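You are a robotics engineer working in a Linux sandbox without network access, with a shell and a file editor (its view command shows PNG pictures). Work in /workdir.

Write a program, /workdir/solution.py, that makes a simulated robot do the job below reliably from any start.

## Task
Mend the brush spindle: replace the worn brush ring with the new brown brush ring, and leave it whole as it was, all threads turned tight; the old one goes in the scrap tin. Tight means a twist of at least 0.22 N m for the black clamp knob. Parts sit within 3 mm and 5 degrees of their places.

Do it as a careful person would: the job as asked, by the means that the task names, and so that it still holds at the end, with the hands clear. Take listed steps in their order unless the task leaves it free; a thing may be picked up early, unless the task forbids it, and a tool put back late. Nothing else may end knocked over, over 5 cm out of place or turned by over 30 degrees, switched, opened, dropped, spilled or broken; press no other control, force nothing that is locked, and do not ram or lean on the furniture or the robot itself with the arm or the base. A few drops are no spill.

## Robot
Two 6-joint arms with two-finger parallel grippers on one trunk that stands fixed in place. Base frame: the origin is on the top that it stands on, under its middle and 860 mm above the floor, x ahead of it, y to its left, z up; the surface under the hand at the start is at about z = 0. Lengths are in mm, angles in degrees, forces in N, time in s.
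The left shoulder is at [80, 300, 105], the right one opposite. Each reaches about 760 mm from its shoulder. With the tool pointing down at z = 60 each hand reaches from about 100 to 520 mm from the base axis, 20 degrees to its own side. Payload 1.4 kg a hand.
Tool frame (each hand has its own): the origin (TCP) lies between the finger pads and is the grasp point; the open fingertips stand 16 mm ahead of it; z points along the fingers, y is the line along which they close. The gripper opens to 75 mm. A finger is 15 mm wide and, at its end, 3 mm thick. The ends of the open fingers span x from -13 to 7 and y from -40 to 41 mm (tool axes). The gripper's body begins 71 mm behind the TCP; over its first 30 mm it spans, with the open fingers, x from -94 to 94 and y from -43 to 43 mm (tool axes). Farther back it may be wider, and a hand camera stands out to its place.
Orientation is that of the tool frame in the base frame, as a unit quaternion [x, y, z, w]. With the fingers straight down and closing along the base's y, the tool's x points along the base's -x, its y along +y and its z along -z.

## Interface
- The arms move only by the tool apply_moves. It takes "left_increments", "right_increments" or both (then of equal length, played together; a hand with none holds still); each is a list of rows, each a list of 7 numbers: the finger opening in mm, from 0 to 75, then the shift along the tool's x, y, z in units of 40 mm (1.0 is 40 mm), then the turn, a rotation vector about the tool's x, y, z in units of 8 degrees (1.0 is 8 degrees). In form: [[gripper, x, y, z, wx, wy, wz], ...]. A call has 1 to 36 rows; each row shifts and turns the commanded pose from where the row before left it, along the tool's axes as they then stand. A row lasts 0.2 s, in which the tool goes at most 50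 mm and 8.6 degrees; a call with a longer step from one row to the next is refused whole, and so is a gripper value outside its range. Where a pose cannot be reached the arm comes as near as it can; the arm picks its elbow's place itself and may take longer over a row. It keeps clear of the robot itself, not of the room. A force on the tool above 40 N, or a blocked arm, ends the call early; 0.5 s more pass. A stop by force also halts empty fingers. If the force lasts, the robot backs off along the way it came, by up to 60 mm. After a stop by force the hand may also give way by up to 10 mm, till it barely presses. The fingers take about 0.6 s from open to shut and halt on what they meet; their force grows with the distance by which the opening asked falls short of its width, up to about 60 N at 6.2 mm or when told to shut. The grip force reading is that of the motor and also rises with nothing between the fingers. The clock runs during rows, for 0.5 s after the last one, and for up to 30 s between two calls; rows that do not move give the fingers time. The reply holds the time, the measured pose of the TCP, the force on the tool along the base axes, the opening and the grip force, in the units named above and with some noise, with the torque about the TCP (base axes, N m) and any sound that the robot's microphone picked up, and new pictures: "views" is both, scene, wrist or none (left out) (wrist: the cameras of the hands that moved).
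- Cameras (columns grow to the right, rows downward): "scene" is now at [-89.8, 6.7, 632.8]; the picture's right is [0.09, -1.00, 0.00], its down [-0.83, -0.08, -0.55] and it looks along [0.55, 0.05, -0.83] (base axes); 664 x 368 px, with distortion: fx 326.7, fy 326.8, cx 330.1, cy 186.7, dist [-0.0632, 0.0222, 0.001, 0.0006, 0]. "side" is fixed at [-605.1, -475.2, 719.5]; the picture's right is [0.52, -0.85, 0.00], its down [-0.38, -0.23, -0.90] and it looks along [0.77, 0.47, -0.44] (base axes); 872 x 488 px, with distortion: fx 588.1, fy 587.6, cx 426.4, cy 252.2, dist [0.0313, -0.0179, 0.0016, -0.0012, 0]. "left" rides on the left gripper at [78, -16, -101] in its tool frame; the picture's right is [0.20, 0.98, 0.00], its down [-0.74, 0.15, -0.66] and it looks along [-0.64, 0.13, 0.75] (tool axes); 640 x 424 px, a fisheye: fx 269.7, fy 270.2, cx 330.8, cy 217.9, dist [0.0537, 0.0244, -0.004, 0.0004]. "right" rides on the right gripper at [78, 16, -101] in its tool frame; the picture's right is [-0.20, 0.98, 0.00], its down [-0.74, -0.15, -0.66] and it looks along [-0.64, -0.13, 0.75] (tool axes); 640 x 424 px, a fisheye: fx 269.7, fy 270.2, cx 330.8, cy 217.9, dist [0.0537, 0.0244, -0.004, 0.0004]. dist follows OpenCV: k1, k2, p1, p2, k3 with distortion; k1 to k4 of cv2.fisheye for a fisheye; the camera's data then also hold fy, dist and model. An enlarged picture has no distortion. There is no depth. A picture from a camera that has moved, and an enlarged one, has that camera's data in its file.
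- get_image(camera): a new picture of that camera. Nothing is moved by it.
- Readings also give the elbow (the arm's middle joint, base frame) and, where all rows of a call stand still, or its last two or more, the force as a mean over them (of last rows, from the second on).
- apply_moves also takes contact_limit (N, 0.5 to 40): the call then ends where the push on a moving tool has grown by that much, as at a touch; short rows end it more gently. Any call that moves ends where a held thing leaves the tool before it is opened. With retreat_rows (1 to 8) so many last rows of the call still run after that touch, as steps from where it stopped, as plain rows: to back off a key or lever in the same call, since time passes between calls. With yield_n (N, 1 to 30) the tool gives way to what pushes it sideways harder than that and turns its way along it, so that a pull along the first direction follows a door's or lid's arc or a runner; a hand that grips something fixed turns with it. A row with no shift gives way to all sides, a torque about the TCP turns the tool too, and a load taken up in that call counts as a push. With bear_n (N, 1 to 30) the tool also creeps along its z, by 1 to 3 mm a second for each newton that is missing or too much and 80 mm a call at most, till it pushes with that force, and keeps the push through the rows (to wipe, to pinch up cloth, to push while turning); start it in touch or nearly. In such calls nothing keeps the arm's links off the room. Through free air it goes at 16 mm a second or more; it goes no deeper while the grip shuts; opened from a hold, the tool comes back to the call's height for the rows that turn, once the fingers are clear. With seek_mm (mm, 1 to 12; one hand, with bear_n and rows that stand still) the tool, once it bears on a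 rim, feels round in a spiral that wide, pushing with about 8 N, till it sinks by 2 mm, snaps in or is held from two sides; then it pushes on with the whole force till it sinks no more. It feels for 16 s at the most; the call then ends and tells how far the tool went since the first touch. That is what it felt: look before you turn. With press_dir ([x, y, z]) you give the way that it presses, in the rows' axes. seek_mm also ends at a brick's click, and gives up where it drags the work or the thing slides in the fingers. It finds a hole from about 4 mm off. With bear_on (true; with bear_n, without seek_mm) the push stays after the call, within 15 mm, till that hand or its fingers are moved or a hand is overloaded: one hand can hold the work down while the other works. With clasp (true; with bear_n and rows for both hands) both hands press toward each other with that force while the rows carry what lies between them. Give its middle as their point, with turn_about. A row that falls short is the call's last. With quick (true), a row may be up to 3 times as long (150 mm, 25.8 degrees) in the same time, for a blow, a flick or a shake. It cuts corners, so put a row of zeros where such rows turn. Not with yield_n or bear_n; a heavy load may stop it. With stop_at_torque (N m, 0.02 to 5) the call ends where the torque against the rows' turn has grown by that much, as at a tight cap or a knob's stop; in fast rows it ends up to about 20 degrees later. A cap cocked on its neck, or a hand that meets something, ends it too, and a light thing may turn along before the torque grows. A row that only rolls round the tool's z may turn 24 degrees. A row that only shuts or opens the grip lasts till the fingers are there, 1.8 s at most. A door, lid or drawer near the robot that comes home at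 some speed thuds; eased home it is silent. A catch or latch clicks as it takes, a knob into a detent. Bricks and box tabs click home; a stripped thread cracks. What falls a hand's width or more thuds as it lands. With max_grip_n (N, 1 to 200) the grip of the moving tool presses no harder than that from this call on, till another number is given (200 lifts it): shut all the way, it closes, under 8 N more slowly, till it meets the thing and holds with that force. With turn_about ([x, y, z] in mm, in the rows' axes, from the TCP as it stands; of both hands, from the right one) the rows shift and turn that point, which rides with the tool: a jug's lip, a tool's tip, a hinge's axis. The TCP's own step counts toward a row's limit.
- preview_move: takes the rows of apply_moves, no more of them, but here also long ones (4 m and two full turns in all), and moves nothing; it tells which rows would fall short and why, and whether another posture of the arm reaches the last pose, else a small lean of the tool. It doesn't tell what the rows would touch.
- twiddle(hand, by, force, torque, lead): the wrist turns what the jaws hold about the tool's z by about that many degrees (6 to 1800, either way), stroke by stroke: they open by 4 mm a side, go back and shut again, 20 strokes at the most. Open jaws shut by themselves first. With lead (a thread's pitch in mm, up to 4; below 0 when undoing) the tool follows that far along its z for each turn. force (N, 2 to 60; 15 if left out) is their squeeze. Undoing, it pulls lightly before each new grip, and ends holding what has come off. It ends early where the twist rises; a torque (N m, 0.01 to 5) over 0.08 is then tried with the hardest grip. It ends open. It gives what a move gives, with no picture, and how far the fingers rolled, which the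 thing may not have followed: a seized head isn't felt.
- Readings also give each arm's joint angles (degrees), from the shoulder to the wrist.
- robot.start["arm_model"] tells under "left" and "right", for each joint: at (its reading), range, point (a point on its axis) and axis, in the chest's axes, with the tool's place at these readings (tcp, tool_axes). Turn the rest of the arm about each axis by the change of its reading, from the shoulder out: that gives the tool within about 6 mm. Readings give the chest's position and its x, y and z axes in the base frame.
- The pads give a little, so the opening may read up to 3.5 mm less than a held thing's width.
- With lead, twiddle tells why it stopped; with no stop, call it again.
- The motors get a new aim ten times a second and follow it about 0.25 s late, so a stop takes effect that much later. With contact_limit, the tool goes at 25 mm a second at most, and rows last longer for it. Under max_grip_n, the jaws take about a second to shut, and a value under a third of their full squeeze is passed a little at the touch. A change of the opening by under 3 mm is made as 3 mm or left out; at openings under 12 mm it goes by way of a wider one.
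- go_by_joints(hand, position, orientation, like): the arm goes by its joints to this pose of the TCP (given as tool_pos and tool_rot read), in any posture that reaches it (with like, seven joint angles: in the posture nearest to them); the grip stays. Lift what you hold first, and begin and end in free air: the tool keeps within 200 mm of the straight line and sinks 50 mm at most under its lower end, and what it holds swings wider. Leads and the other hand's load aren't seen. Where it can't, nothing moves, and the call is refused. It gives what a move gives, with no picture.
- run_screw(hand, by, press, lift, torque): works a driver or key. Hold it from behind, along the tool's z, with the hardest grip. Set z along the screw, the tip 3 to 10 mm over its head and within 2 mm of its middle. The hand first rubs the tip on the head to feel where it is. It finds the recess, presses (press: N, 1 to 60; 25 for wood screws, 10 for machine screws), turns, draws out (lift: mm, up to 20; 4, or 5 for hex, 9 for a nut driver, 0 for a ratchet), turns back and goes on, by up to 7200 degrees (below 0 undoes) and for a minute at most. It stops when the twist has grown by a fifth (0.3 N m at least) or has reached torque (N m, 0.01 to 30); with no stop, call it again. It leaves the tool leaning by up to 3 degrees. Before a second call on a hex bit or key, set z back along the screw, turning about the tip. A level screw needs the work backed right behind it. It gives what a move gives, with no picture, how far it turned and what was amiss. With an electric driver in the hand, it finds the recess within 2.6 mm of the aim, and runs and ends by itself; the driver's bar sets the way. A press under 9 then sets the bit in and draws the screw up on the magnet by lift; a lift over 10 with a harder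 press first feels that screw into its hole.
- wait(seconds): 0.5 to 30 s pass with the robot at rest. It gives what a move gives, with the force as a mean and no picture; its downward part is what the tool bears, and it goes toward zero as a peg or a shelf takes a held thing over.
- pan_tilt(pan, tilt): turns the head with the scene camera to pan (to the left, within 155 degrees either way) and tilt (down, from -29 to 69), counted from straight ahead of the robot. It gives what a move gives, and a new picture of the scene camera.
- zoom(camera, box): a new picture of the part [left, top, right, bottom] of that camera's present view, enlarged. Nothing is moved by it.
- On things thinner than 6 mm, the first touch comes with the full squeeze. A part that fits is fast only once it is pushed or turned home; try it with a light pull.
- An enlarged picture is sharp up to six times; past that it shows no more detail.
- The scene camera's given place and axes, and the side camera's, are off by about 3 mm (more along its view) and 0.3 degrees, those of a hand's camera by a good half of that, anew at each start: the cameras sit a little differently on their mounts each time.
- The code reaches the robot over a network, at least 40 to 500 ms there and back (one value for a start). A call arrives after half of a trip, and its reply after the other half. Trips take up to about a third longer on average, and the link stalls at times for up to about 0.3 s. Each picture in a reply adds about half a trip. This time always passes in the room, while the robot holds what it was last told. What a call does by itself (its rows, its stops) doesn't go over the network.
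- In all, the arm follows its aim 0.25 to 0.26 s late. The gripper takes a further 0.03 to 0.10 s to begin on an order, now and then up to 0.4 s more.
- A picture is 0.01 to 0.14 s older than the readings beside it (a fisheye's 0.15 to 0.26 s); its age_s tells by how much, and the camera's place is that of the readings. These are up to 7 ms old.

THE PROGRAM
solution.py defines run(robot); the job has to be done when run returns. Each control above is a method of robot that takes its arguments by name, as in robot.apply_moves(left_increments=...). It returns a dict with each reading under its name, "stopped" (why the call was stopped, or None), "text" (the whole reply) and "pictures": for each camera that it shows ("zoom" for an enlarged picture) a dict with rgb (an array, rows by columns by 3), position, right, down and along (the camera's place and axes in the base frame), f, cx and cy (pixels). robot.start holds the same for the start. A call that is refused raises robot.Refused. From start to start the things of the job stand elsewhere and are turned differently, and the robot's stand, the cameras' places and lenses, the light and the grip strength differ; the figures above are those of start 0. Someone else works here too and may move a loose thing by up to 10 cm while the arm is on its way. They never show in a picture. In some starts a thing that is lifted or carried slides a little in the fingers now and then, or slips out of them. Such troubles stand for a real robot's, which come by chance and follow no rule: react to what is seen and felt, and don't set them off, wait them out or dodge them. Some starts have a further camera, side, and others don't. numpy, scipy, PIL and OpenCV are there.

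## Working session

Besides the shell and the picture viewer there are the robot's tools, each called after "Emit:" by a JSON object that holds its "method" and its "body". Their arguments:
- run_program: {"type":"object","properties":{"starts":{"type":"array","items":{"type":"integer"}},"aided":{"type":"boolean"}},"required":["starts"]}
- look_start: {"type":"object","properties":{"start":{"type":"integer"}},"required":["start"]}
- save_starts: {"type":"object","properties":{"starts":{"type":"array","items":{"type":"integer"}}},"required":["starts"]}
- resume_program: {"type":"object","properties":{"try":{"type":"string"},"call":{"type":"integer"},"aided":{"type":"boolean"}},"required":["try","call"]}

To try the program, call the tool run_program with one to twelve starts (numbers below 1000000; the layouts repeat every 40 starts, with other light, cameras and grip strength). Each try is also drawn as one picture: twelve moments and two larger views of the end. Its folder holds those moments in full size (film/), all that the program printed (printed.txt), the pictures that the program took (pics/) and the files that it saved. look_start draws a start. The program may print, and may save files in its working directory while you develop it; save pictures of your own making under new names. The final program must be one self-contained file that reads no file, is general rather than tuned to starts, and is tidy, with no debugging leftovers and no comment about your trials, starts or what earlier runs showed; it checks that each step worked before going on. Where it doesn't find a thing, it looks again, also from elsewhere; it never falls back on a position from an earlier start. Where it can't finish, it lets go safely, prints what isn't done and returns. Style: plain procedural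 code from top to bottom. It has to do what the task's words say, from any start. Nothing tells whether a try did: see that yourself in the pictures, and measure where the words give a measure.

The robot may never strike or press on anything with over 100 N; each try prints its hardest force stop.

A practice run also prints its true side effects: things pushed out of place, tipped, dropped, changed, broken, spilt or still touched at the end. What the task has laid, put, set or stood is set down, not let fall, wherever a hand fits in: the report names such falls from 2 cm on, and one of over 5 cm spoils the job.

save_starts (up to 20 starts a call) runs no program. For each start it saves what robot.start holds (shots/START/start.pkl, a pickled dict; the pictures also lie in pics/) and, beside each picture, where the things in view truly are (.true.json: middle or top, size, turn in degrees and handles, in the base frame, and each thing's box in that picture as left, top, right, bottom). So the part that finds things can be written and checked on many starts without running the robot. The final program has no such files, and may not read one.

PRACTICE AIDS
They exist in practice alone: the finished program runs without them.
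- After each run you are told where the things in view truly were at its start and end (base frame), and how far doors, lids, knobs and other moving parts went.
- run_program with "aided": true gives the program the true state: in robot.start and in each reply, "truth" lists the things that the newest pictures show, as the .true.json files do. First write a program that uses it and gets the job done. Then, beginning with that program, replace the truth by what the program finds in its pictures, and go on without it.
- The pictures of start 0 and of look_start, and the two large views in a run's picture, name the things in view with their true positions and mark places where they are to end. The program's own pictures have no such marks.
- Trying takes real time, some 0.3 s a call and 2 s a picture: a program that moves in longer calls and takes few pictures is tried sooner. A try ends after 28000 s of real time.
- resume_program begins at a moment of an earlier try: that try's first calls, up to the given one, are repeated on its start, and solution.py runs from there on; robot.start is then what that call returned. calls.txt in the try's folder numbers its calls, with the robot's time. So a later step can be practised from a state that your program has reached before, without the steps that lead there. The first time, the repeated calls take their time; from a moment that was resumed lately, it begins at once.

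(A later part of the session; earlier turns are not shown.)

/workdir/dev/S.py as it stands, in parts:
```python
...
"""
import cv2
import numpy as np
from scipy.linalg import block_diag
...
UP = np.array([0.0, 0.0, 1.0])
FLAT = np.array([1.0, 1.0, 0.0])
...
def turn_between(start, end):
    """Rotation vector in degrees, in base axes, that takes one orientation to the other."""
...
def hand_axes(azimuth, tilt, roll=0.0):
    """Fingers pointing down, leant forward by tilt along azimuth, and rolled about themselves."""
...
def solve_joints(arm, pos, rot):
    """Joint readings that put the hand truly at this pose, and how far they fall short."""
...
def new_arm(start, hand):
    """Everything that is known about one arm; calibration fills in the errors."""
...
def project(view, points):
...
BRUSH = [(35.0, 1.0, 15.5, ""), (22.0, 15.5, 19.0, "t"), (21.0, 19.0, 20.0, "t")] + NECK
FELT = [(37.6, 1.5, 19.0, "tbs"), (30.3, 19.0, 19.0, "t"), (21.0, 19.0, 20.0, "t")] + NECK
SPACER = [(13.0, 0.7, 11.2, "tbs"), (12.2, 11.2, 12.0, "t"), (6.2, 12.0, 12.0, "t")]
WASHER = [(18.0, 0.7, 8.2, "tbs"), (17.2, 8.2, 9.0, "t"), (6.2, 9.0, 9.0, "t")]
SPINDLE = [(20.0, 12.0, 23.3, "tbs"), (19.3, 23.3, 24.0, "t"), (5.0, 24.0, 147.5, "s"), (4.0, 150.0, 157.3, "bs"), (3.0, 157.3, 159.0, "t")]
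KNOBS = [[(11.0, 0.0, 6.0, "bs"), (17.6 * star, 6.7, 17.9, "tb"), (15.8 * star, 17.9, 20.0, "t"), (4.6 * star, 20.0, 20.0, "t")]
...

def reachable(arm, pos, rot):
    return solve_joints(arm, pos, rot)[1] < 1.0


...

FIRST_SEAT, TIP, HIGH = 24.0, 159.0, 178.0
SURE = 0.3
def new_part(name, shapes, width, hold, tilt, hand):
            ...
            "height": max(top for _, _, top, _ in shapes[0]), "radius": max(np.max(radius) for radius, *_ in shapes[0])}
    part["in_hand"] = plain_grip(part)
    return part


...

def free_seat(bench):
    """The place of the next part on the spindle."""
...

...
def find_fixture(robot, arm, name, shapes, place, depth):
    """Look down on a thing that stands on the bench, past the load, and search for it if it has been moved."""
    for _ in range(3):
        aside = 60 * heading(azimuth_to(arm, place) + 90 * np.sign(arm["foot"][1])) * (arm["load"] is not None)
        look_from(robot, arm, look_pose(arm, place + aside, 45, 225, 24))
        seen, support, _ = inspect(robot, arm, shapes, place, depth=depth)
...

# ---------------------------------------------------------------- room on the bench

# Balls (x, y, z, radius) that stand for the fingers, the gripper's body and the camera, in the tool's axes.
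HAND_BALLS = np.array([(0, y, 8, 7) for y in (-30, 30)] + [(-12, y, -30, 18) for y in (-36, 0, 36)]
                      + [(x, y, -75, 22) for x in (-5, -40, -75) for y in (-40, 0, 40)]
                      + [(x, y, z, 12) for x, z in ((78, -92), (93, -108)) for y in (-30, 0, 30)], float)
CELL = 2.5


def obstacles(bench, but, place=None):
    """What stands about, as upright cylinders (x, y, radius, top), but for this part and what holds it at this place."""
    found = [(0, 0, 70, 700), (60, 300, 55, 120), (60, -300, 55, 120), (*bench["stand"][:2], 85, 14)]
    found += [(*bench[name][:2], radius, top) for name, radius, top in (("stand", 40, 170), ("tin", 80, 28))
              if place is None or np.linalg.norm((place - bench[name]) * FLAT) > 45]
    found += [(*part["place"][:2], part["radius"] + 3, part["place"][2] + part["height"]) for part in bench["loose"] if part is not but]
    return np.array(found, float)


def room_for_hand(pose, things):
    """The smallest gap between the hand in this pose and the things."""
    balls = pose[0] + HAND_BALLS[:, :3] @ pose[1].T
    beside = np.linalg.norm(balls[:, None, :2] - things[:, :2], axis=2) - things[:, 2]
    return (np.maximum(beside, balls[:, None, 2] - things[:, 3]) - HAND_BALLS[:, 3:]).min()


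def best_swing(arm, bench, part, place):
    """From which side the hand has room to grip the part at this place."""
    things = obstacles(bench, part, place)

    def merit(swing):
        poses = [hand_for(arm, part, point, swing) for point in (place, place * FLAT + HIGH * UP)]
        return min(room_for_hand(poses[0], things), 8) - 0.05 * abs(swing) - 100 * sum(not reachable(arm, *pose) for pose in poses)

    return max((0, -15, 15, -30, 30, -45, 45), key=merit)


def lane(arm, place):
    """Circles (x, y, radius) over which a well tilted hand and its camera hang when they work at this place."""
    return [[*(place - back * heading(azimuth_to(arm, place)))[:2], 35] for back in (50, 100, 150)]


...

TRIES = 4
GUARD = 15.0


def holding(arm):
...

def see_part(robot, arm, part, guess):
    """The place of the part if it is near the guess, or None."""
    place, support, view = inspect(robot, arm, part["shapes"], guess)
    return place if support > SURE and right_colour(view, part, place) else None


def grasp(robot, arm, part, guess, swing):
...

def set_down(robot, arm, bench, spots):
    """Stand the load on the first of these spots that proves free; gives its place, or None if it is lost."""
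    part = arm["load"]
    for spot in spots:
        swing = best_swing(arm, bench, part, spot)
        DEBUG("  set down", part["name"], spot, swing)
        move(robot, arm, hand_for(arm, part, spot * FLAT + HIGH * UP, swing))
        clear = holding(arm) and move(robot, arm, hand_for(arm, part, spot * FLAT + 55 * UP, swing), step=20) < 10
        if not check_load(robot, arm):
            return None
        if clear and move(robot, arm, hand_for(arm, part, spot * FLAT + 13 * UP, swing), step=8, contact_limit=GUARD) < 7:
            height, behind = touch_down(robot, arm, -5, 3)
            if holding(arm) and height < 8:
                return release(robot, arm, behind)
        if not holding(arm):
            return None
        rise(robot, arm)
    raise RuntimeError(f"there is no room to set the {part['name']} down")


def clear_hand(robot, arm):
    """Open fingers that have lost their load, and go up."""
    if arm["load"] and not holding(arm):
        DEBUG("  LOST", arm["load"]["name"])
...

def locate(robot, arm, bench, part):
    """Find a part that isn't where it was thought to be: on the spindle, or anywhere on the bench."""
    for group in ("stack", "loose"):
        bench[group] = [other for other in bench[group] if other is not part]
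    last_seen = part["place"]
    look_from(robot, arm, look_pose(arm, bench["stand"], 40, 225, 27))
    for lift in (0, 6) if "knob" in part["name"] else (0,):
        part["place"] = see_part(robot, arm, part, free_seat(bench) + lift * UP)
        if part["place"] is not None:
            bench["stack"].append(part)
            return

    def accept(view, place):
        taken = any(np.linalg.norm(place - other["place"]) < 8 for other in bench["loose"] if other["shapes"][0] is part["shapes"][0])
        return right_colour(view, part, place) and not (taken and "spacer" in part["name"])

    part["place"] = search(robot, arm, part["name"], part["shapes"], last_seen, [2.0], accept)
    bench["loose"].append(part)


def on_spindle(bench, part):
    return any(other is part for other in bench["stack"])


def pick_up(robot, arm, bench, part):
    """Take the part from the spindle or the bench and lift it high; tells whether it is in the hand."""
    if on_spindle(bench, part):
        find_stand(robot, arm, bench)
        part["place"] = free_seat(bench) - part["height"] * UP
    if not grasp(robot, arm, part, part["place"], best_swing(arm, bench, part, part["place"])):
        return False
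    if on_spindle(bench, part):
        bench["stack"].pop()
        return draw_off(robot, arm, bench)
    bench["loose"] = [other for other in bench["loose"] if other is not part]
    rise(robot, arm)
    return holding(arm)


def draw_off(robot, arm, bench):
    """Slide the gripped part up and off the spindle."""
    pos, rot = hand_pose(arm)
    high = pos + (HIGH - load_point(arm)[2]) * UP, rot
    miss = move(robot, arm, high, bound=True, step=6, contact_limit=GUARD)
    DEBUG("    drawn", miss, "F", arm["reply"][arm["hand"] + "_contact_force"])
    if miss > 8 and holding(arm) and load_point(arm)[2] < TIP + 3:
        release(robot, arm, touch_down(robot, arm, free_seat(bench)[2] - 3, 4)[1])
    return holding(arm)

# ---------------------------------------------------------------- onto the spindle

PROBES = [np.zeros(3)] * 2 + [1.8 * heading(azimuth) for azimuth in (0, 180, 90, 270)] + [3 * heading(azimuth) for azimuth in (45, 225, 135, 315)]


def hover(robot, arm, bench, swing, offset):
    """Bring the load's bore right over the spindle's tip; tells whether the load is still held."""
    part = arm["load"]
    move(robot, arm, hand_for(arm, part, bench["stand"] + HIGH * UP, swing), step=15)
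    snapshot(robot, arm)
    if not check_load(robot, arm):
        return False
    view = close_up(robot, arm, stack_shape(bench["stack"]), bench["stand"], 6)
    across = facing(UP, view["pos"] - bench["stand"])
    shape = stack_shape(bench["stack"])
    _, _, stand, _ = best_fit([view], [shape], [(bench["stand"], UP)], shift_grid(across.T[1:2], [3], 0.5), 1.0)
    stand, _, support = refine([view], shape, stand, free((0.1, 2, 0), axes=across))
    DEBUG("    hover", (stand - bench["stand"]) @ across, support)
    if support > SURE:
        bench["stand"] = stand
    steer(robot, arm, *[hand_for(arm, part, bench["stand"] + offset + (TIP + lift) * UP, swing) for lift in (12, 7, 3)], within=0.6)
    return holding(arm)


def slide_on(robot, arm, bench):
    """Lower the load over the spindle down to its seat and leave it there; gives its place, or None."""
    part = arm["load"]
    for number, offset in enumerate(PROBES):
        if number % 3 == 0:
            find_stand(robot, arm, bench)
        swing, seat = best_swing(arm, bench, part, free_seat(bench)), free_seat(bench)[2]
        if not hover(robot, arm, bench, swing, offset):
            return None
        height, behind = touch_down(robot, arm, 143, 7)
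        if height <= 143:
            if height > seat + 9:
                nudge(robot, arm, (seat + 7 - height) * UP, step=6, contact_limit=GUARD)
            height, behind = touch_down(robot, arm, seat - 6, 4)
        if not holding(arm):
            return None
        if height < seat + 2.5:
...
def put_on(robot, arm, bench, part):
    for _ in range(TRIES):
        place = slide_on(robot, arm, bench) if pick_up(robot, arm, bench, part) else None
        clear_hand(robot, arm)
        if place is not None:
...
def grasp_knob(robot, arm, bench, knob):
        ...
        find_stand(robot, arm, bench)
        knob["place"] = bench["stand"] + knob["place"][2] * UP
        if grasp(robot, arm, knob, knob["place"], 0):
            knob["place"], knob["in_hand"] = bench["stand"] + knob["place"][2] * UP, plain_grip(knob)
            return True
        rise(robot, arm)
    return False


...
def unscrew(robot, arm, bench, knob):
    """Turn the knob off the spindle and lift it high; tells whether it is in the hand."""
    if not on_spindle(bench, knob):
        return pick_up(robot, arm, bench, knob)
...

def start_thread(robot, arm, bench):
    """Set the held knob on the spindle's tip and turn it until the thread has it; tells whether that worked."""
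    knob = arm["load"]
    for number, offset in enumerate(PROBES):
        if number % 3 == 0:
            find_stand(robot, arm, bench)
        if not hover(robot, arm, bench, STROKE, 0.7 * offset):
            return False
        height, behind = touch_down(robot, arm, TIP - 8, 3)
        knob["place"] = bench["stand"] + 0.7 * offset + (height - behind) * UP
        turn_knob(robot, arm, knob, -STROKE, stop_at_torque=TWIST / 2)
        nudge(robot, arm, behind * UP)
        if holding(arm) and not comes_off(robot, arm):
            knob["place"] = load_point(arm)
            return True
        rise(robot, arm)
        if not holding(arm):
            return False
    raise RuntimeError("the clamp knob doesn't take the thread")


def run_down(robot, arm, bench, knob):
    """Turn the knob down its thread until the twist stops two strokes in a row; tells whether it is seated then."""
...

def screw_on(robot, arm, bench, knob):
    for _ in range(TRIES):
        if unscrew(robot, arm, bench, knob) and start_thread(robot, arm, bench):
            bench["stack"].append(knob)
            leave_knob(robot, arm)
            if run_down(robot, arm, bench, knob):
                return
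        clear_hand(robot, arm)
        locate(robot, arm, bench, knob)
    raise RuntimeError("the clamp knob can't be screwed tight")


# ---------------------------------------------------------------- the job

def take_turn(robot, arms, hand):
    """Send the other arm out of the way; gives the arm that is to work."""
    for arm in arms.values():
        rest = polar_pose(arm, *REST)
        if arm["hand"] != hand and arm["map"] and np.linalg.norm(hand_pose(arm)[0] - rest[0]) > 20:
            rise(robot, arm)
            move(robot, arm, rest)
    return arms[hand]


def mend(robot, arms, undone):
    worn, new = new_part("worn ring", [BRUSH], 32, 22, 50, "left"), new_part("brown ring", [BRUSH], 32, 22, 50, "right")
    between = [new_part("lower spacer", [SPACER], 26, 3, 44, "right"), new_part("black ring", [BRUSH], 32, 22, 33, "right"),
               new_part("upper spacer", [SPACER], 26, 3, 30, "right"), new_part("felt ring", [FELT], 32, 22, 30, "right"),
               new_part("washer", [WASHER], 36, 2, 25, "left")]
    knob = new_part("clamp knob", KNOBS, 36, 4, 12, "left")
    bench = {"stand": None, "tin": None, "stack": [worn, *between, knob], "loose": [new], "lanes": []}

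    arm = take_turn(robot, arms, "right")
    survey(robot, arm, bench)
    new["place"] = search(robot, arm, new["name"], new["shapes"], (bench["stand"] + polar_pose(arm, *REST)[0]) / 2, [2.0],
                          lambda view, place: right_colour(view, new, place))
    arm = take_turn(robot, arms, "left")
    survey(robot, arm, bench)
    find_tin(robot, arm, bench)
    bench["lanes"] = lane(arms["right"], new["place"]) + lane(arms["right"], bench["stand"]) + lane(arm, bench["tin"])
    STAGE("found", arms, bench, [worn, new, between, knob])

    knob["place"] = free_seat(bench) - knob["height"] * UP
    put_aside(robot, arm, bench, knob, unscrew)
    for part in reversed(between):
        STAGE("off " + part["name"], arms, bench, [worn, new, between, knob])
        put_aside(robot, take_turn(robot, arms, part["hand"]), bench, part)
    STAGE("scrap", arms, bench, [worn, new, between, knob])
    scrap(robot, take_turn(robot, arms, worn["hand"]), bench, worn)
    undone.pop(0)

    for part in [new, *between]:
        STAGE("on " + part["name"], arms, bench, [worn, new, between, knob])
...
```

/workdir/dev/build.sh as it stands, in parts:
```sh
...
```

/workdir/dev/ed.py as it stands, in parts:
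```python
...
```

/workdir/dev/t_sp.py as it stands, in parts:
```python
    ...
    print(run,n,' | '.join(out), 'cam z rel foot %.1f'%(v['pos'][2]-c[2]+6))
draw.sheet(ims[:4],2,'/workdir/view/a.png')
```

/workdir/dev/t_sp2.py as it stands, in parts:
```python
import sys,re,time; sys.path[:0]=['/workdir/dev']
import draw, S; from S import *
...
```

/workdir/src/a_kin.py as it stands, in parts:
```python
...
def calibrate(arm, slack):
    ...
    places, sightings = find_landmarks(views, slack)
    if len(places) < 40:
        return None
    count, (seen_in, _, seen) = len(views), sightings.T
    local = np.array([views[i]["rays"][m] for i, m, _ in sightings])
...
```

```bash
cd /workdir; cp -r src src_013; cat > dev/p1.py <<'EOF'
from ed import sub, put
sub('b_see.py','''SPACER = [(13.0, 0.7, 11.2, "tbs"), (12.2, 11.2, 12.0, "t"), (6.2, 12.0, 12.0, "t")]
WASHER = [(18.0, 0.7, 8.2, "tbs"), (17.2, 8.2, 9.0, "t"), (6.2, 9.0, 9.0, "t")]''',
'''SPACER = [(12.6, 0.1, 0.7, "b"), (13.0, 0.7, 11.3, "s"), (12.3, 11.3, 12.0, "t"), (6.1, 12.0, 12.0, "t")]
WASHER = [(17.6, 0.1, 0.7, "b"), (18.0, 0.7, 8.3, "s"), (17.3, 8.3, 9.0, "t"), (6.1, 9.0, 9.0, "t")]''')

put('c_move.py','reachable','''
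def clear_way(robot, arm, poses):
    """Whether the arm gets through these true poses without meeting its limits or the robot itself."""
    if any(solve_joints(arm, *pose)[1] > 1 for pose in poses):
        return False
    (pos, rot), rows = arm["aim"], []
    for next_pos, next_rot in [reading_for(arm, *pose) for pose in poses]:
        rows.append([arm["grip"], *(rot.T @ (next_pos - pos) / 40), *(rot.T @ turn_between(rot, next_rot) / 8)])
        pos, rot = next_pos, next_rot
    return "short by" not in robot.preview_move(**{arm["hand"] + "_increments": np.array(rows).tolist()})["text"]
''')

sub('d_bench.py','''    part["in_hand"] = plain_grip(part)
    return part''','''    part["in_hand"] = plain_grip(part, tilt)
    return part''')
put('d_bench.py','plain_grip','''
def plain_grip(part, tilt):
    """Foot point and axis, in the tool's axes, of a part that is newly gripped with the hand at this tilt."""
    rot, lean = hand_axes(0, tilt), np.radians(tilt)
    return np.array([8.5 * np.sin(lean), 0, -part["hold"] - 15.5 * np.cos(lean) - 6 * np.sin(lean)]) @ rot, UP @ rot


def askew(part):
    """Whether the part lies in the fingers in a way that won't do for the spindle."""
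    (foot_point, axis), (usual_foot, usual_axis) = part["in_hand"], plain_grip(part, part["tilt"])
    return axis @ usual_axis < np.cos(np.radians(7)) or np.linalg.norm(foot_point - usual_foot) > 8
''')
put('d_bench.py','free_seat','''
def among(parts, part):
    return any(other is part for other in parts)


def book(bench, part, group, place=None):
    """Note that the part is in the "stack" on the spindle, or "loose" on the bench, or (None) neither."""
    for name in ("stack", "loose"):
        bench[name] = [other for other in bench[name] if other is not part] + [part] * (name == group)
    if place is not None:
        part["place"] = place


def free_seat(bench):
    """The place of the next part on the spindle."""
    return bench["stand"] + (FIRST_SEAT + sum(part["height"] for part in bench["stack"])) * UP
''')
s=open('/workdir/src/d_bench.py').read()
a=s.index('# ---------------------------------------------------------------- room on the bench')
s=s[:a]+'''# ---------------------------------------------------------------- room on the bench

# Balls (x, y, z, radius) that stand for the fingers, the gripper's body and the camera, in the tool's axes.
HAND_BALLS = np.array([(0, y, 8, 7) for y in (-30, 0, 30)] + [(-12, y, -30, 18) for y in (-36, 0, 36)]
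                      + [(x, y, -75, 22) for x in (-5, -40, -75) for y in (-40, 0, 40)]
                      + [(x, y, z, 12) for x, z in ((78, -92), (93, -108)) for y in (-30, 0, 30)], float)
SWINGS = (0, -15, 15, -30, 30, -45, 45)
CELL = 2.5


def obstacles(bench, but, place=None):
    """What stands about, as upright cylinders (x, y, radius, top), but for this part and what holds it at this place."""
    girth = max([20] + [part["radius"] for part in bench["stack"]]) + 3
    found = [(0, 0, 70, 700), (60, 300, 55, 120), (60, -300, 55, 120)]
    found += [(*bench[name][:2], radius, top) for name, radius, top, near in (("stand", girth, 170, 10), ("stand", 85, 12, 60), ("tin", 80, 28, 50))
              if place is None or np.linalg.norm((place - bench[name]) * FLAT) > near]
    found += [(*part["place"][:2], part["radius"] + 3, part["place"][2] + part["height"]) for part in bench["loose"] if part is not but]
    return np.array(found, float)


def hand_gaps(pose, things):
    """For each thing, the gap between it and the hand in this pose."""
    balls = pose[0] + HAND_BALLS[:, :3] @ pose[1].T
    beside = np.linalg.norm(balls[:, None, :2] - things[:, :2], axis=2) - things[:, 2]
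    return (np.maximum(beside, balls[:, None, 2] - things[:, 3]) - HAND_BALLS[:, 3:]).min(0)


def best_swing(robot, arm, bench, part, place, gap=2.0):
    """From which side the hand has room to hold the part at this place, or None."""
    things = obstacles(bench, part, place)
    room = {swing: min(hand_gaps(hand_for(arm, part, place, swing), things).min(), 10) for swing in SWINGS}
    for swing in sorted(SWINGS, key=lambda swing: 0.1 * abs(swing) - room[swing]):
        way = [hand_for(arm, part, point, swing) for point in (place * FLAT + HIGH * UP, place - 8 * UP)]
        if room[swing] > gap and clear_way(robot, arm, way):
            return swing
    return None


def keep_room(robot, arm, bench, part, place):
    """Keep the room free that the hand will need to hold the part at this place."""
    bench["kept"][part["name"]] = hand_for(arm, part, place, best_swing(robot, arm, bench, part, place) or 0)


def unevenness(view, points, radius):
    """For each point of a grid on the bench, the strongest edge that the picture shows within radius of it."""
    pixels = project(view, points)
    seen = in_picture(view, pixels) & ~behind_hand(view, points.reshape(-1, 3), 4).reshape(points.shape[:2])
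    image = cv2.GaussianBlur(np.log(sample(view["rgb"], pixels) + np.float32(20)), (0, 0), 0.8)
    edges = np.hypot(*np.gradient(image, axis=(0, 1))).max(2)
    disc = cv2.getStructuringElement(cv2.MORPH_ELLIPSE, (2 * int(radius / CELL) + 1,) * 2)
    return cv2.dilate(np.float32(np.where(seen, edges, 1)), disc)


def free_spots(robot, arm, bench, part, views, roughest):
    """Flat, empty places near the stand at which the part can be set down and gripped again, the best first."""
    part = {**part, "in_hand": plain_grip(part, part["tilt"])}
    points = np.stack(np.meshgrid(np.arange(100, 490, CELL), np.arange(-340, 300, CELL), [2.0], indexing="ij"), -1)[:, :, 0]
    rough = np.min([unevenness(view, points, max(part["radius"] + 8, part["width"] / 2 + 18)) for view in views], axis=0)
    rough, points, things = rough[::3, ::3].ravel(), points[::3, ::3].reshape(-1, 3), obstacles(bench, part)
    reach, distance = (np.linalg.norm(points - centre, axis=1) for centre in (arm["foot"], bench["stand"]))
    gap = (np.linalg.norm(points[:, None, :2] - things[:, :2], axis=2) - things[:, 2]).min(1) - part["radius"]
    allowed = (rough < roughest) & (gap > 10) & (reach > 230) & (reach < 480) & (distance < 320) & (abs(points[:, 0] - 290) < 140)
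    there = np.column_stack([points[:, :2], np.tile([part["radius"] + 3, part["height"] + 4], (len(points), 1))])
    for name, pose in bench["kept"].items():
        allowed &= (hand_gaps(pose, there) > 10) | (name == part["name"])
    cost = 1000 * np.maximum(rough, 0.06) + 0.03 * np.abs(reach - 330) + 0.01 * distance + 0.05 * np.minimum(gap, 40)
    spots, refused = [], []
    for index in sorted(np.flatnonzero(allowed), key=cost.__getitem__):
        spot = points[index]
        if len(spots) < 3 and all(np.linalg.norm(spot - other) > apart for others, apart in ((spots, 50), (refused, 15)) for other in others):
            (refused if best_swing(robot, arm, bench, part, spot, gap=7) is None else spots).append(spot)
            DEBUG("    spot", spot, rough[index], "refused before", len(refused)) if spots and spots[-1] is spot else 0
    return spots


def find_spots(robot, arm, bench, part):
    """Look over the bench from one place after another until there is room for the part."""
    views = [look_from(robot, arm, polar_pose(arm, *LOOKOUTS[0]))]
    for entry, roughest in zip(LOOKOUTS[1:], (0.08, 0.1, 0.13, 0.25)):
        views.append(look_from(robot, arm, polar_pose(arm, *entry)))
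        spots = free_spots(robot, arm, bench, part, views, roughest)
        if spots:
            return spots
    raise RuntimeError(f"there is no room for the {part['name']}")
'''
open('/workdir/src/d_bench.py','w').write(s)

sub('e_job.py','''    part["in_hand"] = plain_grip(part)''','''    part["in_hand"] = plain_grip(part, part["tilt"])''')
put('e_job.py','see_part','''
def see_part(robot, arm, part, guess):
    """The place of the part if it is near the guess, or None."""
    place, support, view = inspect(robot, arm, part["shapes"], guess)
    return place if support > SURE and abs(place[2] - guess[2]) < 5 and right_colour(view, part, place) else None
''')
put('e_job.py','release','''
def release(robot, arm, bench, behind, group, guess):
    """Ease the push, open the fingers, and book the part in this group if it is then seen near the guess."""
    part = arm["load"]
    nudge(robot, arm, max(behind - 1.5, 0) * UP)
    let_go(robot, arm)
    pos, rot = hand_pose(arm)
    move(robot, arm, (pos + above(part), rot), step=12)
    snapshot(robot, arm)
    place = see_part(robot, arm, part, guess)
    if place is not None:
        book(bench, part, group, place)
''')
put('e_job.py','set_down','''
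def set_down(robot, arm, bench, spots):
    """Stand the load on the first of these spots that proves free."""
    part = arm["load"]
    for spot in spots:
        swing = best_swing(robot, arm, bench, part, spot)
        DEBUG("  set down", part["name"], spot, swing)
        if swing is None:
            continue
        move(robot, arm, hand_for(arm, part, spot * FLAT + HIGH * UP, swing))
        clear = holding(arm) and move(robot, arm, hand_for(arm, part, spot * FLAT + 55 * UP, swing), step=20) < 10
        if not check_load(robot, arm):
            return
        if grip_tilt(part) > STEEPEST:
            part["in_hand"] = part["in_hand"][0], plain_grip(part, STEEPEST)[1]
        if clear and move(robot, arm, hand_for(arm, part, spot * FLAT + 13 * UP, swing), step=8, contact_limit=GUARD) < 7:
            height, behind = touch_down(robot, arm, -5, 3)
            if holding(arm) and height < 9:
                return release(robot, arm, bench, behind, "loose", load_point(arm) * FLAT + 2 * UP)
        if not holding(arm):
            return
        rise(robot, arm)
''')
sub('d_bench.py','''def askew(part):
    """Whether the part lies in the fingers in a way that won't do for the spindle."""
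    (foot_point, axis), (usual_foot, usual_axis) = part["in_hand"], plain_grip(part, part["tilt"])
    return axis @ usual_axis < np.cos(np.radians(7)) or np.linalg.norm(foot_point - usual_foot) > 8
''','''def grip_tilt(part):
    """The tilt of the hand when the part is upright in it."""
    axis = part["in_hand"][1]
    return np.degrees(np.arctan2(-axis[0], -axis[2]))


def askew(part):
    """Whether the part lies in the fingers in a way that won't do for the spindle."""
    return abs(grip_tilt(part) - part["tilt"]) > 6 or np.linalg.norm(part["in_hand"][0] - plain_grip(part, part["tilt"])[0]) > 8
''')
sub('e_job.py','GUARD = 15.0\n','GUARD = 15.0\nSTEEPEST = 52.0\n')
put('e_job.py','locate','''
def locate(robot, arm, bench, part):
    """Find a part that isn't where it was thought to be: on the spindle, or anywhere on the bench."""
    look_from(robot, arm, look_pose(arm, bench["stand"], 40, 225, 27))
    for lift in (0, 6) if "knob" in part["name"] else (0,):
        place = see_part(robot, arm, part, free_seat(bench) + lift * UP)
        if place is not None:
            return book(bench, part, "stack", place)

    def accept(view, place):
        return right_colour(view, part, place) and all(np.linalg.norm(place - other["place"]) > 15 for other in bench["loose"])

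    book(bench, part, "loose", search(robot, arm, part["name"], part["shapes"], part["place"], [2.0, 12.0], accept))


def end_try(robot, arm, bench, part):
    """Whatever has happened, end with an empty hand high up and with the part in a known place."""
    clear_hand(robot, arm)
    for _ in range(2):
        if arm["load"]:
            set_down(robot, arm, bench, find_spots(robot, arm, bench, part))
            clear_hand(robot, arm)
    if arm["load"]:
        raise RuntimeError(f"there is no room to set the {part['name']} down")
    if not among(bench["stack"] + bench["loose"], part):
        locate(robot, arm, bench, part)
''')
put('e_job.py','on_spindle','')
put('e_job.py','pick_up','''
def pick_up(robot, arm, bench, part):
    """Take the part from the spindle or the bench and lift it high; tells whether it is in the hand.

    Where the hand has no room at the part's own tilt, it comes more from above.
    """
    threaded = among(bench["stack"], part)
    if threaded:
        find_stand(robot, arm, bench)
    book(bench, part, None, free_seat(bench) - part["height"] * UP if threaded else None)
    for tilt in (part["tilt"],) if threaded else (part["tilt"], 25, 12, 0):
        part["in_hand"] = plain_grip(part, tilt)
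        swing = best_swing(robot, arm, bench, part, part["place"])
        if swing is not None:
            break
    if not grasp(robot, arm, part, part["place"], swing or 0):
        return False
    if threaded:
        return draw_off(robot, arm, bench)
    rise(robot, arm)
    return holding(arm)
''')
sub('e_job.py','''        release(robot, arm, touch_down(robot, arm, free_seat(bench)[2] - 3, 4)[1])''','''        release(robot, arm, bench, touch_down(robot, arm, free_seat(bench)[2] - 3, 4)[1], "stack", free_seat(bench))''')
s=open('/workdir/src/e_job.py').read()
a=s.index('# ---------------------------------------------------------------- onto the spindle')
s=s[:a]+'''# ---------------------------------------------------------------- onto the spindle

# Aims for the bore, ahead of the spindle's tip and beside it. The camera tells least about the way ahead.
PROBES = [(-0.5, 0), (-0.5, 0), (-2.5, 0), (1.5, 0), (-1.5, 1.5), (-1.5, -1.5)]


def hover(robot, arm, bench, swing, probe):
    """Bring the load's bore right over the spindle's tip; gives the aim, or None if the load is lost or askew."""
    part, shape = arm["load"], stack_shape(bench["stack"])
    move(robot, arm, hand_for(arm, part, bench["stand"] + HIGH * UP, swing), step=15)
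    snapshot(robot, arm)
    if not check_load(robot, arm) or askew(part):
        return None
    view = close_up(robot, arm, shape, bench["stand"], 6)
    axes = facing(UP, bench["stand"] - view["pos"])
    _, _, stand, _ = best_fit([view], [shape], [(bench["stand"], UP)], shift_grid(axes.T[1:2], [3], 0.5), 1.0)
    stand, _, support = refine([view], shape, stand, free((0.1, 2, 0), axes=axes))
    DEBUG("    hover", (stand - bench["stand"]) @ axes, support)
    if support > SURE:
        bench["stand"] = stand
    aim = bench["stand"] + axes[:, :2] @ probe
    steer(robot, arm, *[hand_for(arm, part, aim + (TIP + lift) * UP, swing) for lift in (12, 7, 3)], within=0.6)
    return aim if holding(arm) else None


def slide_on(robot, arm, bench):
    """Lower the load over the spindle down to its seat and leave it there."""
    part, seat = arm["load"], free_seat(bench)[2]
    for number, probe in enumerate(PROBES):
        if number % 3 == 0:
            find_stand(robot, arm, bench)
        if hover(robot, arm, bench, best_swing(robot, arm, bench, part, free_seat(bench)) or 0, probe) is None:
            return
        height, behind = touch_down(robot, arm, SHANK, 7)
        if height <= SHANK:
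            if height > seat + 9:
                nudge(robot, arm, (seat + 7 - height) * UP, step=6, contact_limit=GUARD)
            height, behind = touch_down(robot, arm, seat - 6, 4)
        if holding(arm) and height < min(seat + 8, SHANK + 1):
            return release(robot, arm, bench, behind, "stack", free_seat(bench))
        if not (holding(arm) and draw_off(robot, arm, bench)):
            return


def put_on(robot, arm, bench, part):
    for _ in range(TRIES):
        if pick_up(robot, arm, bench, part) and not askew(part):
            slide_on(robot, arm, bench)
        end_try(robot, arm, bench, part)
        if among(bench["stack"], part):
            return
    raise RuntimeError(f"the {part['name']} can't be put on the spindle")


def put_aside(robot, arm, bench, part, take=pick_up):
    for _ in range(TRIES):
        spots = find_spots(robot, arm, bench, part)
        if take(robot, arm, bench, part):
            set_down(robot, arm, bench, spots)
        end_try(robot, arm, bench, part)
        if among(bench["loose"], part):
            return
    raise RuntimeError(f"the {part['name']} can't be taken off")


def scrap(robot, arm, bench, part):
    for _ in range(TRIES):
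        if pick_up(robot, arm, bench, part):
            set_down(robot, arm, bench, [find_tin(robot, arm, bench)])
        end_try(robot, arm, bench, part)
        if among(bench["loose"], part) and np.abs(part["place"] - find_tin(robot, arm, bench)).max() < 35:
            return
    raise RuntimeError(f"the {part['name']} can't be put in the tin")
'''
open('/workdir/src/e_job.py','w').write(s)
sub('e_job.py','TRIES = 4','TRIES = 5')
sub('d_bench.py','FIRST_SEAT, TIP, HIGH = 24.0, 159.0, 178.0','FIRST_SEAT, SHANK, TIP, HIGH = 24.0, 143.0, 159.0, 178.0')

sub('f_knob.py','''        knob["place"] = bench["stand"] + knob["place"][2] * UP
        if grasp(robot, arm, knob, knob["place"], 0):
            knob["place"], knob["in_hand"] = bench["stand"] + knob["place"][2] * UP, plain_grip(knob)
            return True
        rise(robot, arm)
    return False''','''        knob["place"] = bench["stand"] + knob["place"][2] * UP
        if grasp(robot, arm, knob, knob["place"], 0):
            knob["place"], knob["in_hand"] = bench["stand"] + knob["place"][2] * UP, plain_grip(knob, knob["tilt"])
            return True
        rise(robot, arm)
    book(bench, knob, None)
    return False''')
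sub('f_knob.py','''    for _ in range(TRIES):
        find_stand(robot, arm, bench)
        knob["place"] = bench''','''    for _ in range(3):
        find_stand(robot, arm, bench)
        knob["place"] = bench''')
sub('f_knob.py','if not on_spindle(bench, knob):','if not among(bench["stack"], knob):')
sub('f_knob.py','''                bench["stack"].pop()
''','''                book(bench, knob, None)
''')
put('f_knob.py','start_thread','''
def start_thread(robot, arm, bench):
    """Set the held knob on the spindle's tip and turn it until the thread has it; tells whether that worked."""
    knob = arm["load"]
    for number, probe in enumerate(PROBES):
        if number % 3 == 0:
            find_stand(robot, arm, bench)
        aim = hover(robot, arm, bench, STROKE, 0.7 * np.array(probe))
        if aim is None:
            return False
        height, behind = touch_down(robot, arm, TIP - 8, 3)
        knob["place"] = aim + (height - behind) * UP
        turn_knob(robot, arm, knob, -STROKE, stop_at_torque=TWIST / 2)
        nudge(robot, arm, behind * UP)
        if holding(arm) and not comes_off(robot, arm):
            book(bench, knob, "stack", load_point(arm))
            return True
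        rise(robot, arm)
        if not holding(arm):
            return False
    return False
''')
put('f_knob.py','screw_on','''
def screw_on(robot, arm, bench, knob):
    for _ in range(TRIES):
        if unscrew(robot, arm, bench, knob) and not askew(knob) and start_thread(robot, arm, bench):
            leave_knob(robot, arm)
            if run_down(robot, arm, bench, knob):
                return
        end_try(robot, arm, bench, knob)
    raise RuntimeError("the clamp knob can't be screwed tight")
''')

open('/workdir/src/g_run.py','w').write('''

# ---------------------------------------------------------------- the job

def take_turn(robot, arms, hand):
    """Send the other arm out of the way; gives the arm that is to work."""
    for arm in arms.values():
        rest = polar_pose(arm, *REST)
        if arm["hand"] != hand and arm["map"] and np.linalg.norm(hand_pose(arm)[0] - rest[0]) > 20:
            rise(robot, arm)
            move(robot, arm, rest)
    return arms.get(hand)


def give_up(robot, arm, bench):
    """Leave what the hand still holds on a free spot, or else on whatever is below it."""
    if holding(arm) and not among(bench["stack"], arm["load"]):
        with suppress(RuntimeError):
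            set_down(robot, arm, bench, find_spots(robot, arm, bench, arm["load"]))
    if holding(arm):
        move(robot, arm, hand_for(arm, arm["load"], load_point(arm)))
        touch_down(robot, arm, -5, 4)
    if arm["load"]:
        let_go(robot, arm)


def mend(robot, arms, bench, undone):
    worn, new = new_part("worn ring", [BRUSH], 32, 22, 50, "left"), new_part("brown ring", [BRUSH], 32, 22, 50, "right")
    between = [new_part("lower spacer", [SPACER], 26, 3, 44, "right"), new_part("black ring", [BRUSH], 32, 22, 33, "right"),
               new_part("upper spacer", [SPACER], 26, 3, 30, "right"), new_part("felt ring", [FELT], 32, 22, 30, "right"),
               new_part("washer", [WASHER], 36, 2, 25, "left")]
    knob = new_part("clamp knob", KNOBS, 36, 4, 12, "left")
    bench["stack"] = [worn, *between, knob]

    arm = take_turn(robot, arms, worn["hand"])
    survey(robot, arm, bench)
    keep_room(robot, arm, bench, worn, find_tin(robot, arm, bench) + 4 * UP)
    arm = take_turn(robot, arms, new["hand"])
    survey(robot, arm, bench)
    book(bench, new, "loose", search(robot, arm, new["name"], new["shapes"], (bench["stand"] + polar_pose(arm, *REST)[0]) / 2, [2.0],
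                                     lambda view, place: right_colour(view, new, place)))
    keep_room(robot, arm, bench, new, new["place"])
    keep_room(robot, arm, bench, between[0], find_spots(robot, arm, bench, between[0])[0])
    STAGE("found", arms, bench, [worn, new, between, knob])

    knob["place"] = free_seat(bench) - knob["height"] * UP
    put_aside(robot, take_turn(robot, arms, knob["hand"]), bench, knob, unscrew)
    for part in reversed(between):
        STAGE("off " + part["name"], arms, bench, [worn, new, between, knob])
        put_aside(robot, take_turn(robot, arms, part["hand"]), bench, part)
    STAGE("scrap", arms, bench, [worn, new, between, knob])
    scrap(robot, take_turn(robot, arms, worn["hand"]), bench, worn)
    bench["kept"] = {}
    undone.pop(0)

    for part in [new, *between]:
        STAGE("on " + part["name"], arms, bench, [worn, new, between, knob])
        put_on(robot, take_turn(robot, arms, part["hand"]), bench, part)
    undone.pop(0)

    STAGE("knob", arms, bench, [worn, new, between, knob])
    screw_on(robot, take_turn(robot, arms, knob["hand"]), bench, knob)
    STAGE("done", arms, bench, [worn, new, between, knob])
    undone.pop(0)


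def run(robot):
    arms = {hand: new_arm(robot.start, hand) for hand in ("left", "right")}
    bench = {"stand": None, "tin": None, "stack": [], "loose": [], "kept": {}}
    undone = ["worn ring in the scrap tin", "brown ring and the other parts on the spindle", "clamp knob tight"]
    try:
        mend(robot, arms, bench, undone)
        print("Done: the brown ring is on the spindle, the knob is tight and the worn ring is in the scrap tin.")
    except (RuntimeError, robot.Refused) as trouble:
        print(f"Stopped: {trouble}. Not done: {'; '.join(undone)}.")
        for arm in arms.values():
            give_up(robot, arm, bench)
    take_turn(robot, arms, None)
''')
sub('a_kin.py','import cv2\n','from contextlib import suppress\n\nimport cv2\n')
EOF
cd dev && python3 p1.py; cd ..; grep -n "on_spindle\|reachable\|room_for_hand\|lanes\|plain_grip(" src/*.py; dev/build.sh dev/harness.py; python3 -m pyflakes dev/S.py 2>&1 | head
```

```text
src/d_bench.py:14:    part["in_hand"] = plain_grip(part, tilt)
src/d_bench.py:18:def plain_grip(part, tilt):
src/d_bench.py:32:    return abs(grip_tilt(part) - part["tilt"]) > 6 or np.linalg.norm(part["in_hand"][0] - plain_grip(part, part["tilt"])[0]) > 8
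src/d_bench.py:237:    part = {**part, "in_hand": plain_grip(part, part["tilt"])}
src/e_job.py:27:    part["in_hand"] = plain_grip(part, part["tilt"])
src/e_job.py:120:            part["in_hand"] = part["in_hand"][0], plain_grip(part, STEEPEST)[1]
src/e_job.py:175:        part["in_hand"] = plain_grip(part, tilt)
src/f_knob.py:54:            knob["place"], knob["in_hand"] = bench["stand"] + knob["place"][2] * UP, plain_grip(knob, knob["tilt"])
python3.13: No module named pyflakes
```

```bash
cd /workdir; cat > dev/p2.py <<'EOF'
from ed import sub
sub('a_kin.py','''    if len(places) < 40:
        return None
''','''    if len(places) < 40:
        raise RuntimeError(f"the {arm['hand']} hand's camera sees too little")
''')
EOF
(cd dev; python3 p2.py); dev/build.sh dev/harness.py; cat > dev/t_spots.py <<'EOF'
import sys,re,glob,pickle,time; sys.path[:0]=['/workdir/dev']
import draw, S; from S import *
np.set_printoptions(precision=2,suppress=True,linewidth=200)
class R:
    n=0
    def preview_move(s,**k): s.n+=1; return {'text':''}
ims=[]
for run in sys.argv[1:]:
    V=draw.views(run); arms,bench,parts=pickle.load(open(sorted(glob.glob('/workdir/runs/%s/state_*.pkl'%run))[0],'rb'))
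    worn,new,between,knob=parts; bench['loose']=[new]; bench['kept']={}; robot=R(); t0=time.time()
    whole={h:[draw.dec(v) for n,v in V.items() if n<79 and v['lens'].get('model')=='fisheye' and (n<39)==(h=='right')] for h in arms}
    out=[]
    S.DEBUG=lambda *a: out.append('%.2f'%a[2])
    pts=np.stack(np.meshgrid(np.arange(520,60,-1.),np.arange(330,-340,-1.),[2.0],indexing='ij'),-1)[:,:,0]
    for h in arms:
        for v in whole[h]: v['play']=np.zeros(6); place_view(arms[h],v)
    r=whole['right'][1]; l=whole['left'][2]
    im=np.where((pts[...,1]<60)[...,None],sample(r['rgb'],project(r,pts)),sample(l['rgb'],project(l,pts))).copy()
    px=lambda p:(int(330-p[1]),int(520-p[0]))
    keep_room(robot,arms['left'],bench,worn,bench['tin']+4*UP); keep_room(robot,arms['right'],bench,new,new['place'])
    keep_room(robot,arms['right'],bench,between[0],free_spots(robot,arms['right'],bench,between[0],whole['right'][1:3],0.08)[0]); out.append('||')
    for part in [knob]+between[::-1]:
        arm=arms[part['hand']]; sp=free_spots(robot,arm,bench,part,whole[part['hand']][1:3],0.08); out.append('|')
        if not sp: print('none',part['name']); continue
        book(bench,part,'loose',sp[0]); sw=best_swing(robot,arm,bench,part,sp[0])
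        cv2.circle(im,px(sp[0]),int(part['radius']),(0,255,0),2); cv2.putText(im,part['name'][:3],px(sp[0]),0,0.5,(255,0,0),2)
        cv2.line(im,px(sp[0]),px(sp[0]-140*heading(azimuth_to(arm,sp[0])+sw)),(0,0,255),1)
    print(run,' '.join(out),robot.n,'%.0fs'%(time.time()-t0)); ims.append(im)
draw.sheet(ims,2,'/workdir/view/a.png')
EOF
python3 dev/t_spots.py 013_start{5,6,7,8}
```

```text
013_start5 0.03 0.03 0.04 || 0.05 0.04 0.07 | 0.04 0.04 0.03 | 0.03 0.03 | 0.04 0.03 0.05 | 0.04 | 0.01 | 25 1s
013_start6 0.06 0.05 0.04 || 0.04 0.04 | 0.05 0.04 0.06 | 0.06 0.05 0.06 | 0.04 0.04 0.05 | 0.03 0.05 0.03 | 0.06 0.01 0.05 | 29 2s
013_start7 0.06 0.05 0.05 || 0.05 | 0.04 0.06 0.03 | 0.06 0.05 0.05 | 0.05 0.02 0.04 | 0.04 | 0.05 0.01 0.02 | 26 2s
013_start8 0.05 0.05 0.04 || 0.04 | 0.03 0.02 0.02 | 0.03 0.05 | 0.04 0.04 0.06 | 0.05 | 0.04 0.04 0.03 | 25 1s
```

View /workdir/view/a.png

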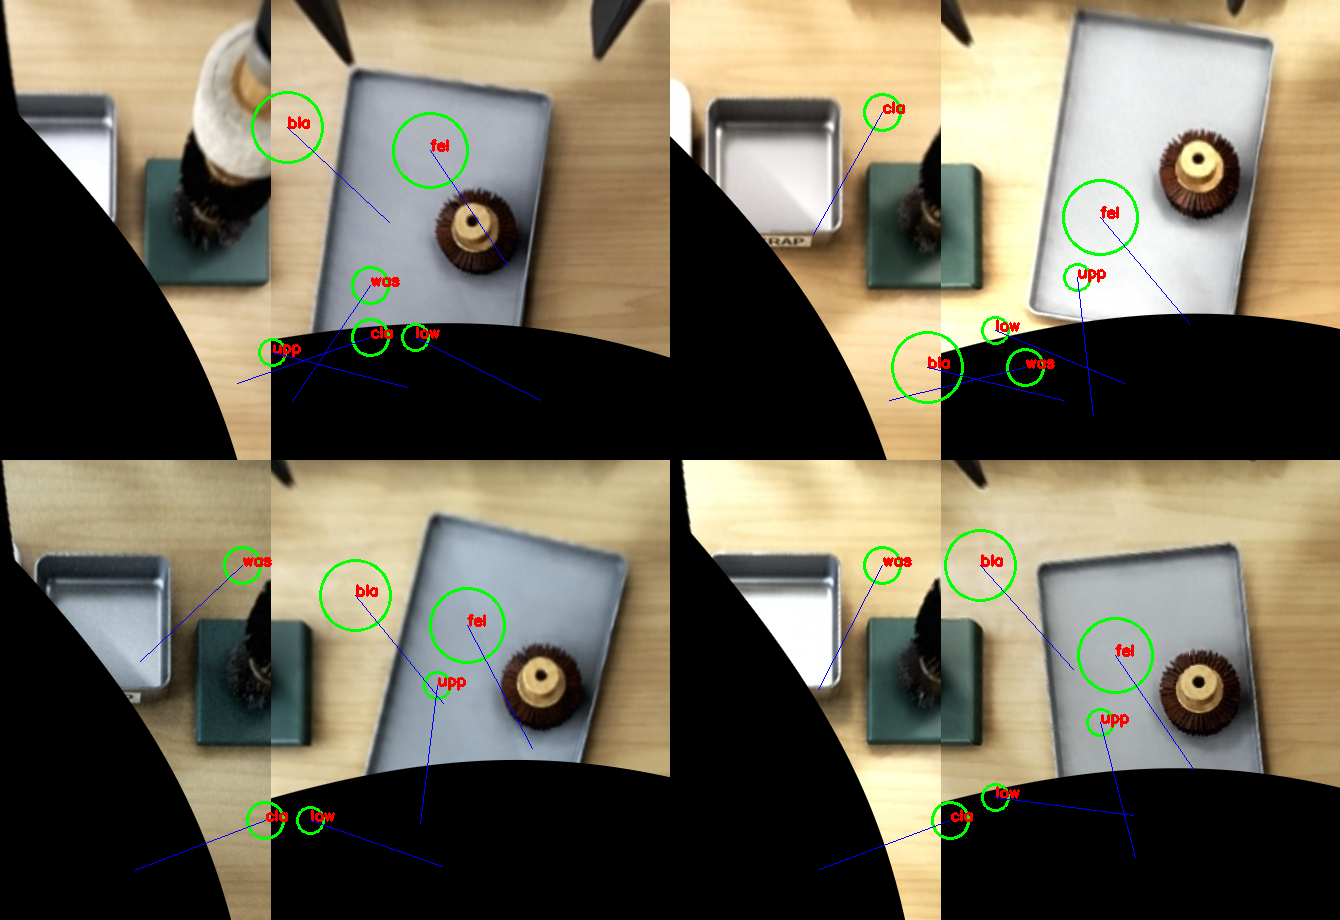

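```bash
cd /workdir; python3 - <<'EOF'
import json,glob
t=json.load(open('shots/5/pics/000_scene.true.json'))
t=t if isinstance(t,list) else t.get('things',t)
for x in t: print({k:v for k,v in x.items() if k in('name','centre','middle','size','yaw','turn')})
EOF
```

```text
{'name': 'polisher spindle stand', 'centre': [295.0, 125.0, 80.0], 'size': [120.0, 120.0, 159.0], 'yaw': -90.0}
{'name': 'brown brush ring', 'centre': [284.0, -153.0, 20.0], 'size': [75.0, 71.0, 31.0], 'yaw': -98.0}
{'name': 'red spacer', 'centre': [295.0, 125.0, 61.0], 'size': [26.0, 25.0, 12.0], 'yaw': -90.0}
{'name': 'black brush ring', 'centre': [295.0, 125.0, 82.0], 'size': [75.0, 71.0, 31.0], 'yaw': -90.0}
{'name': 'red spacer', 'centre': [295.0, 125.0, 104.0], 'size': [26.0, 25.0, 12.0], 'yaw': -90.0}
{'name': 'felt buffing ring', 'centre': [295.0, 125.0, 125.0], 'size': [75.0, 71.0, 31.0], 'yaw': -90.0}
{'name': 'steel clamp washer', 'centre': [295.0, 125.0, 145.0], 'size': [36.0, 34.0, 9.0], 'yaw': -90.0}
{'name': 'black clamp knob', 'centre': [295.0, 125.0, 160.0], 'size': [36.0, 34.0, 20.0], 'yaw': -90.0}
{'name': 'worn brush ring', 'centre': [295.0, 125.0, 40.0], 'size': [75.0, 71.0, 31.0], 'yaw': -90.0}
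{'name': 'scrap', 'size': [119.0, 119.0], 'yaw': -90.0}
{'name': 'scrap tin', 'centre': [340.0, 275.0, 14.0], 'size': [125.0, 125.0, 28.0], 'yaw': -90.0}
{'name': 'kitchen scale', 'centre': [320.0, 440.0, 9.0], 'size': [170.0, 220.0, 18.0], 'yaw': -90.0}
{'name': 'brush tray', 'centre': [286.0, -106.0, 7.0], 'size': [200.0, 300.0, 13.0], 'yaw': -98.0}
{'name': 'peg jaw', 'centre': [562.0, -204.0, 9.0]}
{'name': 'kitchen scale tare button', 'centre': [234.0, 385.0, 19.0]}
{'name': 'sprung peg', 'centre': [571.0, -201.0, 9.0], 'size': [72.0, 9.0, 10.0], 'yaw': 93.0}
```

```bash
cd /workdir; cat > dev/t_plan.py <<'EOF'
import sys,re,glob,pickle,time,json; sys.path[:0]=['/workdir/dev']
import S; from S import *
np.set_printoptions(precision=0,suppress=True,linewidth=200)
class R:
    def preview_move(s,**k): return {'text':''}
S.DEBUG=lambda *a:None
arms,_,_=pickle.load(open(sorted(glob.glob('/workdir/runs/013_start7/state_*.pkl'))[0],'rb'))
plain_way=S.clear_way
def way(robot,arm,poses):
    p,r=poses[-1]; cam=p+r@np.array([85,0,-100.])
    return plain_way(robot,arm,poses) and np.linalg.norm((cam-arm['foot'])[:2])>115 and cam[0]>85
S.clear_way=way
ims=[]; worst=[]
for k in range(40):
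    T={}
    for f in glob.glob('/workdir/shots/%d/pics/*.true.json'%k):
        t=json.load(open(f)); t=t if isinstance(t,list) else t['things']
        for x in t:
            if 'centre' in x and 'size' in x: T[x['name']]=x
    if 'brush tray' not in T or 'scrap tin' not in T or 'brown brush ring' not in T: print(k,'incomplete'); continue
    def sd(points,x):
        a=np.radians(x['yaw']); d=points[...,:2]-np.array(x['centre'][:2]); l=np.stack([d@[np.cos(a),np.sin(a)],d@[-np.sin(a),np.cos(a)]],-1)
        return (np.abs(l)-np.array(x['size'][:2])/2).max(-1)
    def uneven(view,points,radius):
        e=(np.abs(sd(points,T['brush tray'])+3)<9)
        for n,x in T.items():
            if n!='brush tray' and x['centre'][2]-x['size'][2]/2<10 and 'ring' not in n: e|=sd(points,x)<6
        disc=cv2.getStructuringElement(cv2.MORPH_ELLIPSE,(2*int(radius/CELL)+1,)*2)
        return cv2.dilate(np.float32(np.where(e,1,0.04)),disc)
    S.unevenness=uneven
    worn, new = new_part("worn ring", [BRUSH], 32, 22, 50, "left"), new_part("brown ring", [BRUSH], 32, 22, 50, "right")
    between = [new_part("lower spacer", [SPACER], 26, 3, 44, "right"), new_part("black ring", [BRUSH], 32, 22, 33, "right"),
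               new_part("upper spacer", [SPACER], 26, 3, 30, "right"), new_part("felt ring", [FELT], 32, 22, 30, "right"),
               new_part("washer", [WASHER], 36, 2, 25, "left")]
    knob = new_part("clamp knob", KNOBS, 36, 4, 12, "left")
    P=lambda n:np.array(T[n]['centre'])*FLAT
    bench={'stand':P('polisher spindle stand'),'tin':P('scrap tin'),'stack':[worn,*between,knob],'loose':[],'kept':{}}; robot=R()
    book(bench,new,'loose',P('brown brush ring')+4*UP)
    keep_room(robot,arms['left'],bench,worn,bench['tin']+4*UP); keep_room(robot,arms['right'],bench,new,new['place'])
    keep_room(robot,arms['right'],bench,between[0],free_spots(robot,arms['right'],bench,between[0],[0],0.08)[0])
    pts=np.stack(np.meshgrid(np.arange(500,40,-2.5),np.arange(350,-340,-2.5),[2.0],indexing='ij'),-1)[:,:,0]
    im=np.uint8(255-150*np.dstack([uneven(0,pts,0)]*3)); px=lambda p:(int((350-p[1])/2.5),int((500-p[0])/2.5)); cnt=[]
    cv2.circle(im,px(new['place']),14,(150,70,0),-1)
    for part in [knob]+between[::-1]:
        arm=arms[part['hand']]; sp=free_spots(robot,arm,bench,part,[0],0.08); cnt.append(len(sp))
        if not sp: continue
        book(bench,part,'loose',sp[0]); sw=best_swing(robot,arm,bench,part,sp[0])
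        cv2.circle(im,px(sp[0]),int(part['radius']/2.5),(0,160,0),1); cv2.putText(im,part['name'][:1],px(sp[0]),0,0.5,(255,0,0),1)
        cv2.line(im,px(sp[0]),px(sp[0]-140*heading(azimuth_to(arm,sp[0])+sw)),(0,0,255),1)
    worst.append(''.join(map(str,cnt))+('' if best_swing(robot,arms['right'],bench,new,new['place']) is not None else 'B')); ims.append(im)
print(' '.join(worst))
import draw; draw.sheet(ims[:20],5,'/workdir/view/a.png')
EOF
time python3 dev/t_plan.py
```

```text
1 incomplete
11 incomplete
27 incomplete
31 incomplete
36 incomplete
133333 233333 333323 133323 233323 233333 133333 233333 133333 233333 333333 333333 133333 233333 233333 133333 133323 133333 133333 233333 333333 133333 233333 333333 133333 333333 133333 333333 233333 333333 233333 333323 333333 133333 233333
real	0m44.346s
user	0m44.142s
sys	0m0.352s
```

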